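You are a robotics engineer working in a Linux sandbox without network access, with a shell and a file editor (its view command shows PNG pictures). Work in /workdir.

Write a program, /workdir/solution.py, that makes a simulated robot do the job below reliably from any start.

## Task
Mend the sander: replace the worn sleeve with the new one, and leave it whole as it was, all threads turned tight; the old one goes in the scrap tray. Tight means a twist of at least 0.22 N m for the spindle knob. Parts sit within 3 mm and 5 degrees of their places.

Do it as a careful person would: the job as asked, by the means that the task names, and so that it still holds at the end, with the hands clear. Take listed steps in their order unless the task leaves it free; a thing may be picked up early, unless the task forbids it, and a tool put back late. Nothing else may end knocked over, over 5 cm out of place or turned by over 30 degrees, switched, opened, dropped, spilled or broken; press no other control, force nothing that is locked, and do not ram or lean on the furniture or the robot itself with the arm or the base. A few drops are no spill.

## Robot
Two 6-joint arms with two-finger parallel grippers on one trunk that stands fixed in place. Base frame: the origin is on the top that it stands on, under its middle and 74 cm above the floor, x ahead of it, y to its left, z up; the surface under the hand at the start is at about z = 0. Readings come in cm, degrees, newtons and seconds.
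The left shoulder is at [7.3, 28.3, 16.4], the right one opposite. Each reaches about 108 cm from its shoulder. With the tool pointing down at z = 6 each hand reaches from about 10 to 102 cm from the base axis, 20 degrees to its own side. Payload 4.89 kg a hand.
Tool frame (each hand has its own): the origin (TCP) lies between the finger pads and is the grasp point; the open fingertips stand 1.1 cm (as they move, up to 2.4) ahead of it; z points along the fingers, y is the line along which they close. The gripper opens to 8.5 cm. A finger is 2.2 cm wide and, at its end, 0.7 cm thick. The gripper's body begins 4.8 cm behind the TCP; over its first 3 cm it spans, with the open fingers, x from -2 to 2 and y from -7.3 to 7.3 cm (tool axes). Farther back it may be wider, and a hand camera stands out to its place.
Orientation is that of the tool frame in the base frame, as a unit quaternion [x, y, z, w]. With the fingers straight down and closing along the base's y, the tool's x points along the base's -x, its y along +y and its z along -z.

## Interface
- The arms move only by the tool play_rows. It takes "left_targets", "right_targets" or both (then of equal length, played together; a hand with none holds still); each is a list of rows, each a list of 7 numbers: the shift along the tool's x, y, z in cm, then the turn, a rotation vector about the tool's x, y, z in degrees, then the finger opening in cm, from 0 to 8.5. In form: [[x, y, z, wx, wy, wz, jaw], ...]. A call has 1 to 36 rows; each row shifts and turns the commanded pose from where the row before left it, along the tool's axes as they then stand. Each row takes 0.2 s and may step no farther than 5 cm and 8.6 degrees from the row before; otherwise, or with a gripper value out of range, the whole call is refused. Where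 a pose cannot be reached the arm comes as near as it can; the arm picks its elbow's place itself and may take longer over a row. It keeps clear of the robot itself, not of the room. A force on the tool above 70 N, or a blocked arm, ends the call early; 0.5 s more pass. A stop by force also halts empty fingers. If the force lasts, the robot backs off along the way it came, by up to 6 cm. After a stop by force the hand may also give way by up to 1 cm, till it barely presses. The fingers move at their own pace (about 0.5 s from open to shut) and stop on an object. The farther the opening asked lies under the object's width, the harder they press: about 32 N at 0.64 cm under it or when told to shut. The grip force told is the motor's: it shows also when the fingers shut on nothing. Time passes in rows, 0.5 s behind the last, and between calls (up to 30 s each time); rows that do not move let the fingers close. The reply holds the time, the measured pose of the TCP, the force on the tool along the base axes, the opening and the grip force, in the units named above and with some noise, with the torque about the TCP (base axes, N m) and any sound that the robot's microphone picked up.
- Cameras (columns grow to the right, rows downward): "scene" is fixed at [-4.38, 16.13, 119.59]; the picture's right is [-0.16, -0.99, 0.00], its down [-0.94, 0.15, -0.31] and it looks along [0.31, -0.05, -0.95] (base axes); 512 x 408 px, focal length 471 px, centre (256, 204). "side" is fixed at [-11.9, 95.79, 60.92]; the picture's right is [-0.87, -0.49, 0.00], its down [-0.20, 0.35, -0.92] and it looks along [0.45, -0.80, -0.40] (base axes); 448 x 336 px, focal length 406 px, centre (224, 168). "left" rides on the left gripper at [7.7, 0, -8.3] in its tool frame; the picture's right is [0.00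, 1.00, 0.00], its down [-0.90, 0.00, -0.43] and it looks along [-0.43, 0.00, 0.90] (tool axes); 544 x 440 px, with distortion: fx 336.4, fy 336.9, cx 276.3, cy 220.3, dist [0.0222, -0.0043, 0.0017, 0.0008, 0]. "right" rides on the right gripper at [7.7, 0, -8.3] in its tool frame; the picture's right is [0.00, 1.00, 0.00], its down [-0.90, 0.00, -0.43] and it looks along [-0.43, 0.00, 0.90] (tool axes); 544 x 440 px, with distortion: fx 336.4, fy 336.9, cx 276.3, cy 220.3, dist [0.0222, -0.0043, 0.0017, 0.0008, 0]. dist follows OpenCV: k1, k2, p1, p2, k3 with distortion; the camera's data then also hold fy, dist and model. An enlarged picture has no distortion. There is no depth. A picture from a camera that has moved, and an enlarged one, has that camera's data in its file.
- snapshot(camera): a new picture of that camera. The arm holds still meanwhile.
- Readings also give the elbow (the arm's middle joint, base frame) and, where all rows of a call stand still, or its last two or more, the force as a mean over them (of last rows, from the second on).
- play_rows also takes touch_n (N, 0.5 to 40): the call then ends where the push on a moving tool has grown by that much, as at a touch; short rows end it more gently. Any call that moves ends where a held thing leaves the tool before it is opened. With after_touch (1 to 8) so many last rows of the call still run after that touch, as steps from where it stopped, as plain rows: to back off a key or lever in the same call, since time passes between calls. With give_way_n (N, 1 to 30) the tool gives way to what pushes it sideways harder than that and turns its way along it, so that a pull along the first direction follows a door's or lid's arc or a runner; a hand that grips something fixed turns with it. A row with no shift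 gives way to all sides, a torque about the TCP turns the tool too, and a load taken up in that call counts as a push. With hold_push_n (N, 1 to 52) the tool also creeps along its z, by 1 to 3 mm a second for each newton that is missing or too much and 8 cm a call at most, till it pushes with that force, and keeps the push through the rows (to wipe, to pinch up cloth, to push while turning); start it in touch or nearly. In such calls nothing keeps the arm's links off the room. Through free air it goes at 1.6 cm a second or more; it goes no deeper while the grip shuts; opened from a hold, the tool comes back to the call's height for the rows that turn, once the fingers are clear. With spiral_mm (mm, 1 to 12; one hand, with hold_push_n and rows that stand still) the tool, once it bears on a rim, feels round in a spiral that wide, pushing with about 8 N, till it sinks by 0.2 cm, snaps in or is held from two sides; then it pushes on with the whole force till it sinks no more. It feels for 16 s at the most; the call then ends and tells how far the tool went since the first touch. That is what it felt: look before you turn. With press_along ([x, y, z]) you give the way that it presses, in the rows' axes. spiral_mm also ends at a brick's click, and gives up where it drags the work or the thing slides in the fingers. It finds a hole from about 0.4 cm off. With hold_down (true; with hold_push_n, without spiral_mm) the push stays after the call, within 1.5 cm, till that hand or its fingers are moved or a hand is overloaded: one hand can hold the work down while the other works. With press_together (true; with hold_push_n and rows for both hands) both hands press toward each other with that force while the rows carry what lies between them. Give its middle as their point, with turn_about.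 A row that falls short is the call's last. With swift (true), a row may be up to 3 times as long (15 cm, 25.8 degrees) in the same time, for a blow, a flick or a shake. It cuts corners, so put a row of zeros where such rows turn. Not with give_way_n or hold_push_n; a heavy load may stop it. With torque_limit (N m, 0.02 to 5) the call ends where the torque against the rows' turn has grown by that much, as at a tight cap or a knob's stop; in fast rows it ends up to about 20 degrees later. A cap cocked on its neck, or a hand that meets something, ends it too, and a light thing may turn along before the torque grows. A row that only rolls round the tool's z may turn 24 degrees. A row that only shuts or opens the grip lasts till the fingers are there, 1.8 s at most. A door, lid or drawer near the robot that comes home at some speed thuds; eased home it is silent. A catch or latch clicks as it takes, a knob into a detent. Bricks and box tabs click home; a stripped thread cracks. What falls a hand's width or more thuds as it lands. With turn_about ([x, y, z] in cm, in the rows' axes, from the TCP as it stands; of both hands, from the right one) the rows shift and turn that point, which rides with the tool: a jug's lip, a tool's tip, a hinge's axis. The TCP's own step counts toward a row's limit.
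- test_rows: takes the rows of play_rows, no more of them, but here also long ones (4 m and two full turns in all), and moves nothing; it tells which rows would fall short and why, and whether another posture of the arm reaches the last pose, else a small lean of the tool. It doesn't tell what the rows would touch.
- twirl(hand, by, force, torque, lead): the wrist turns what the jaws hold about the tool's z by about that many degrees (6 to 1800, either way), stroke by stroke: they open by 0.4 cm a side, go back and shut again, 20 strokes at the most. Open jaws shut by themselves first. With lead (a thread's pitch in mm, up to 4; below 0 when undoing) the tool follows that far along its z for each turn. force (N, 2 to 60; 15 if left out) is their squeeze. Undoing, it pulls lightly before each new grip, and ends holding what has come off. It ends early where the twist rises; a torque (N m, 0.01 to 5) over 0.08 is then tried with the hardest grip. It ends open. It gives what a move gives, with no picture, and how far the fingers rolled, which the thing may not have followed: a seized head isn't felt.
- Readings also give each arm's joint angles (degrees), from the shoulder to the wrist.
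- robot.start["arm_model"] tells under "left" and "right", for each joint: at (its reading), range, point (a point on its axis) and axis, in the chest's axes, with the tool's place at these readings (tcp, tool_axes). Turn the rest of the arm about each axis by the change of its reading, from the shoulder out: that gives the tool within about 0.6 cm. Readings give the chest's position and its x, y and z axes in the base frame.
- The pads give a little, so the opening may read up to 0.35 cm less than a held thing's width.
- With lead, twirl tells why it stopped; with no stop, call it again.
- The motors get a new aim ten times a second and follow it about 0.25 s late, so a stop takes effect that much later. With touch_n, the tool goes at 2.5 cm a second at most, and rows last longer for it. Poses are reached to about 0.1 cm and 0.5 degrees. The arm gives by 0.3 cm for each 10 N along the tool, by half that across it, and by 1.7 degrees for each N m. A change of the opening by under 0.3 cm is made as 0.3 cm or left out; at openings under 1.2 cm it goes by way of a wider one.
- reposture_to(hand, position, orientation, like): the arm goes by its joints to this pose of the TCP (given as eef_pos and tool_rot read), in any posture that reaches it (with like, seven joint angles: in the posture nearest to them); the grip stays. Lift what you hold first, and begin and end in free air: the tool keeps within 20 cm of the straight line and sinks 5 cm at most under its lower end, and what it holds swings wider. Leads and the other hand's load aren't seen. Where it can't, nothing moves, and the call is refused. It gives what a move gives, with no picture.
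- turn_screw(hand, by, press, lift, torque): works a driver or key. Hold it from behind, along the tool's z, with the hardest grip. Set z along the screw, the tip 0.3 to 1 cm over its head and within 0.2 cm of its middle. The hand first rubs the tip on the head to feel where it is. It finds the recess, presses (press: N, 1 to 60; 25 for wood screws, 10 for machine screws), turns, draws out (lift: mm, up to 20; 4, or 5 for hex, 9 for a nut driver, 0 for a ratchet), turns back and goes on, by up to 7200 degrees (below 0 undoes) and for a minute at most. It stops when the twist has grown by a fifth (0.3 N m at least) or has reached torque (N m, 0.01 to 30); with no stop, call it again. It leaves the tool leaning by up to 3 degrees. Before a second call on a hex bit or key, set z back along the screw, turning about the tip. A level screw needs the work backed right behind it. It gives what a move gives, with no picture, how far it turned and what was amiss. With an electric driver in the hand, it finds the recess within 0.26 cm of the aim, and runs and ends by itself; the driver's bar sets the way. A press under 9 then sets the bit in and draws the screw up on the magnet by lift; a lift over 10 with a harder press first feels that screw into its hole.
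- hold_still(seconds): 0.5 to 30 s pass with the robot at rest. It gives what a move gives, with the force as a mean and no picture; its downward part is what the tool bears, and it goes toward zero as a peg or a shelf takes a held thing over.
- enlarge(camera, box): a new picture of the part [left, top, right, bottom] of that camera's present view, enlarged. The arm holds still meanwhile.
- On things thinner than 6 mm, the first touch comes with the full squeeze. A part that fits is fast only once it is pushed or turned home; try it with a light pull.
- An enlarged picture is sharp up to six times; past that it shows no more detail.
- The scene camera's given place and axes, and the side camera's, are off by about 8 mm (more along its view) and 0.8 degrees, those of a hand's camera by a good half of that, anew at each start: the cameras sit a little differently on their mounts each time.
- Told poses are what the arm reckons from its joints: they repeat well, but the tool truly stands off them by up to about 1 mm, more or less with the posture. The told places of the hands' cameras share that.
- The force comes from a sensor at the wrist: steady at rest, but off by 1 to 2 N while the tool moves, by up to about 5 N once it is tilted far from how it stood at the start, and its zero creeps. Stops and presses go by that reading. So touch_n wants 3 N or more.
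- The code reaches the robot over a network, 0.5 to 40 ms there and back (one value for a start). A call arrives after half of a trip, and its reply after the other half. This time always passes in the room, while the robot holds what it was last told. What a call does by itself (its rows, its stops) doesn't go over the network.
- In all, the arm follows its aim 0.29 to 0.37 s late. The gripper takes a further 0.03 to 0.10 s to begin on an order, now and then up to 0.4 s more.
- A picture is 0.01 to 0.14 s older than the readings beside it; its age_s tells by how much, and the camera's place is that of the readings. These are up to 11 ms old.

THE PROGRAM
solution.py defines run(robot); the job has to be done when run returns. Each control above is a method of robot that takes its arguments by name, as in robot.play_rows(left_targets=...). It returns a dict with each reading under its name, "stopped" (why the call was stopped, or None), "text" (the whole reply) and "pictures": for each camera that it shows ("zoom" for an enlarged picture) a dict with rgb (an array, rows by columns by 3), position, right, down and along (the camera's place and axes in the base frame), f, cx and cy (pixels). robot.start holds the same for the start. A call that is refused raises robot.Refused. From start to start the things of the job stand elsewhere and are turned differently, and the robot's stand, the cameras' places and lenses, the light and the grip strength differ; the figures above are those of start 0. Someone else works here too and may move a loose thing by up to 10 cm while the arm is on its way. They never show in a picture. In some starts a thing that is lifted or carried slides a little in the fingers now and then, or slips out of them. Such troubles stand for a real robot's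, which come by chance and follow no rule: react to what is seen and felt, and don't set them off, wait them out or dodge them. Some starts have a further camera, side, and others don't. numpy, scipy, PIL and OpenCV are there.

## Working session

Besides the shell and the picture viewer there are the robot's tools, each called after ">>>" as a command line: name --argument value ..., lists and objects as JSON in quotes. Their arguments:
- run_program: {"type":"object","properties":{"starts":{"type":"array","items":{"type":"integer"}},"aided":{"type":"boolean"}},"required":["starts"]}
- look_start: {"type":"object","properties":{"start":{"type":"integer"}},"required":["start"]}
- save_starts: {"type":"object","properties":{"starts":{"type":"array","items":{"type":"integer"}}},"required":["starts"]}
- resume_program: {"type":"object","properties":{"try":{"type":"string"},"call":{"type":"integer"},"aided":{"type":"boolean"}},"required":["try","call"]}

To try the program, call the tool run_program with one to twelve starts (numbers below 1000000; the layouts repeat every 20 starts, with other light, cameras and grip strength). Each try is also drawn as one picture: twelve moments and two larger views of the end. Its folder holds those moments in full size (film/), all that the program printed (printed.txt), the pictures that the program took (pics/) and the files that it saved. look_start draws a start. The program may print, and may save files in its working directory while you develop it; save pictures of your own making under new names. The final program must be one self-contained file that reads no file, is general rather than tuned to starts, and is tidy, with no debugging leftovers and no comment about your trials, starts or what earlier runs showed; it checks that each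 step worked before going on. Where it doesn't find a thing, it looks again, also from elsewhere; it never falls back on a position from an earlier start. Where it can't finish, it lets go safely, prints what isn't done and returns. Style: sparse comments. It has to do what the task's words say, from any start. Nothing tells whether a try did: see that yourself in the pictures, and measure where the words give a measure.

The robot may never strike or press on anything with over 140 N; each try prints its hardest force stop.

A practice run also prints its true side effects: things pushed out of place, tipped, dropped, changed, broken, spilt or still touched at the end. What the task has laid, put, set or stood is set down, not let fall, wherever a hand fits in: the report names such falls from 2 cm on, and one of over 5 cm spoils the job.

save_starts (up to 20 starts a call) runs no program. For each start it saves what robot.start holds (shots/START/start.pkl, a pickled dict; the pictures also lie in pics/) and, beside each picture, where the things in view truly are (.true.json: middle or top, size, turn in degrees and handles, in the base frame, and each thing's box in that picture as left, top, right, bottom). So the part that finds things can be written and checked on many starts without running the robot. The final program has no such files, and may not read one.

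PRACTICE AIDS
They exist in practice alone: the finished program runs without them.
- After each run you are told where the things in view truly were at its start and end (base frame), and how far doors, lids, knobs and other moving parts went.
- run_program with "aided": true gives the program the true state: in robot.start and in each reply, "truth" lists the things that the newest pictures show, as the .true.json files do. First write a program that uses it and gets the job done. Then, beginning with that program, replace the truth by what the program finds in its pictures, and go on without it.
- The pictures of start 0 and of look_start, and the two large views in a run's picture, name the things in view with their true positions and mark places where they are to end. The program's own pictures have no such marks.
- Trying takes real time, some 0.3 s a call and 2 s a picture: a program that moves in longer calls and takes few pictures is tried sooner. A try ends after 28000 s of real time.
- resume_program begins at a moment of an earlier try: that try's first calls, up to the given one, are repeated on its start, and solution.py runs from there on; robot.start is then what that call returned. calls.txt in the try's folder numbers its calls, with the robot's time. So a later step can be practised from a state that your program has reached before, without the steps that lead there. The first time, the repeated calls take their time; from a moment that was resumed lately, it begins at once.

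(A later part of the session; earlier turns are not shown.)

View /workdir/runs/045_start120/film.png

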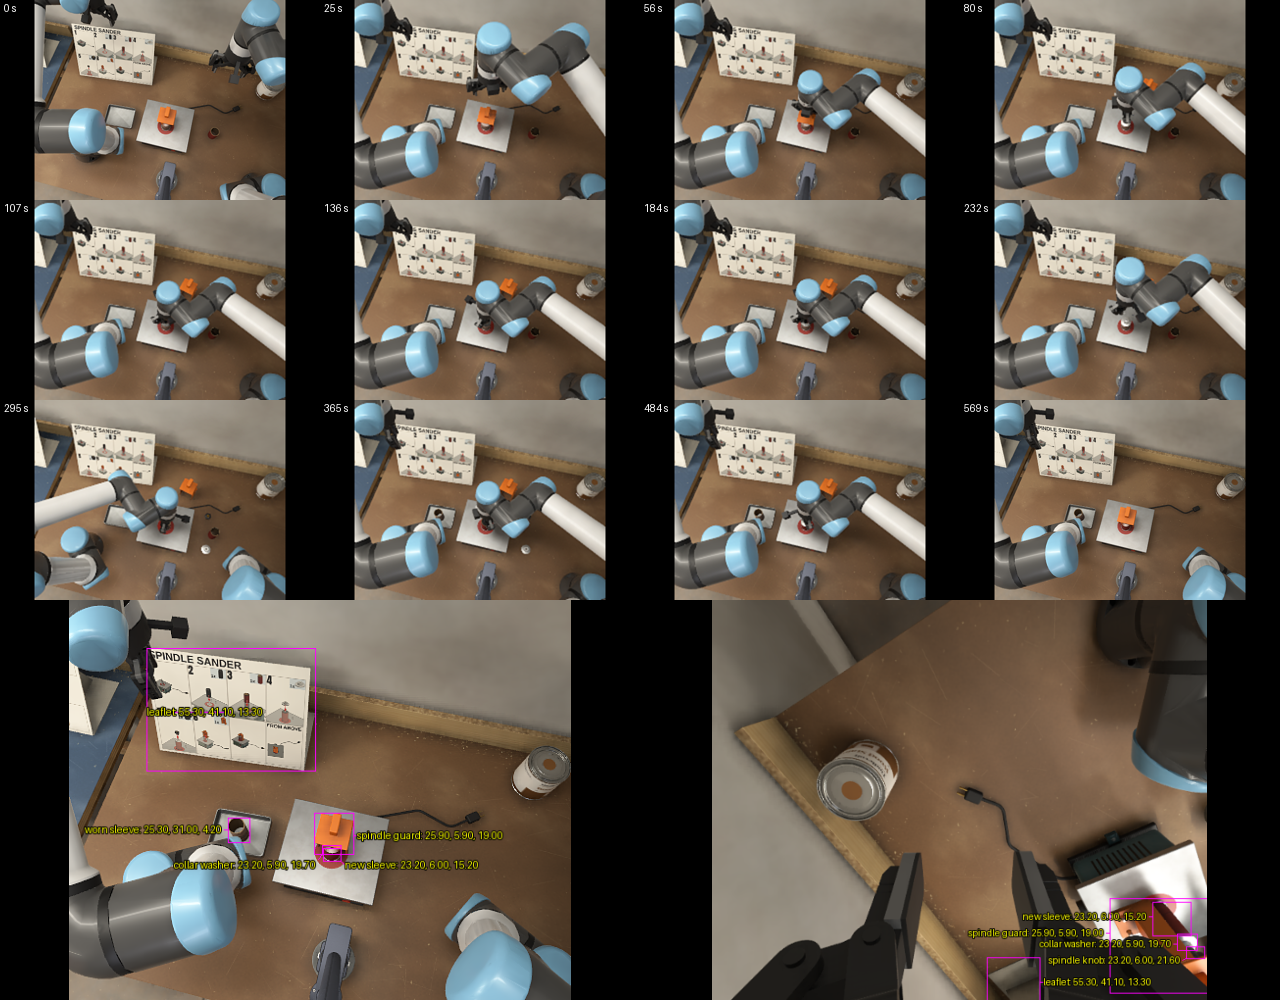

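```bash
cd /workdir; md5sum solution.py runs/045_start120/solution.py runs/046_start139/solution.py; grep -n "#" solution.py | cut -c1-140; grep -n "print(" solution.py; cat runs/04[56]_start*/printed.txt | sort | uniq -c
```

```text
c2f89b26a4f109fba0ac829819eaecba  solution.py
c2f89b26a4f109fba0ac829819eaecba  runs/045_start120/solution.py
c2f89b26a4f109fba0ac829819eaecba  runs/046_start139/solution.py
72:# ---------------------------------------------------------------- shapes
135:# The sander's frame: origin on the bench under the spindle, x toward the guard's pins.
168:# ---------------------------------------------------------------- vision
227:        # Glare pales the guard, so the brighter a spot is, the less colour it needs to count as orange.
471:# ---------------------------------------------------------------- arms
653:# ---------------------------------------------------------------- parts and bench
657:# The point of a part that comes between the pads, how far ahead of the TCP, and the part's width there.
658:# The fingers close along the axis that the part has tipped over, or at a skew to it just to get it into the open.
895:# ---------------------------------------------------------------- the job
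937:    # ---- moving about
952:        # A load is carried low, where a fall does least harm.
997:    # ---- looking for things
1208:    # ---- taking and putting
1419:    # ---- the knob's thread
1456:    # ---- the whole
1492:                print(f'{part.name}: {trouble}; trying again')
1521:            print('The worn sleeve fell into the tray and is left as it lies.')
1543:        print('The sander is mended.')
1545:        print(f'Not done: {name} and what follows ({trouble}).')
     20 The sander is mended.
      1 knob: it has moved; trying again
      2 new sleeve: it has moved; trying again
      2 washer: it has moved; trying again
      2 washer: it slipped out of the fingers; trying again
```

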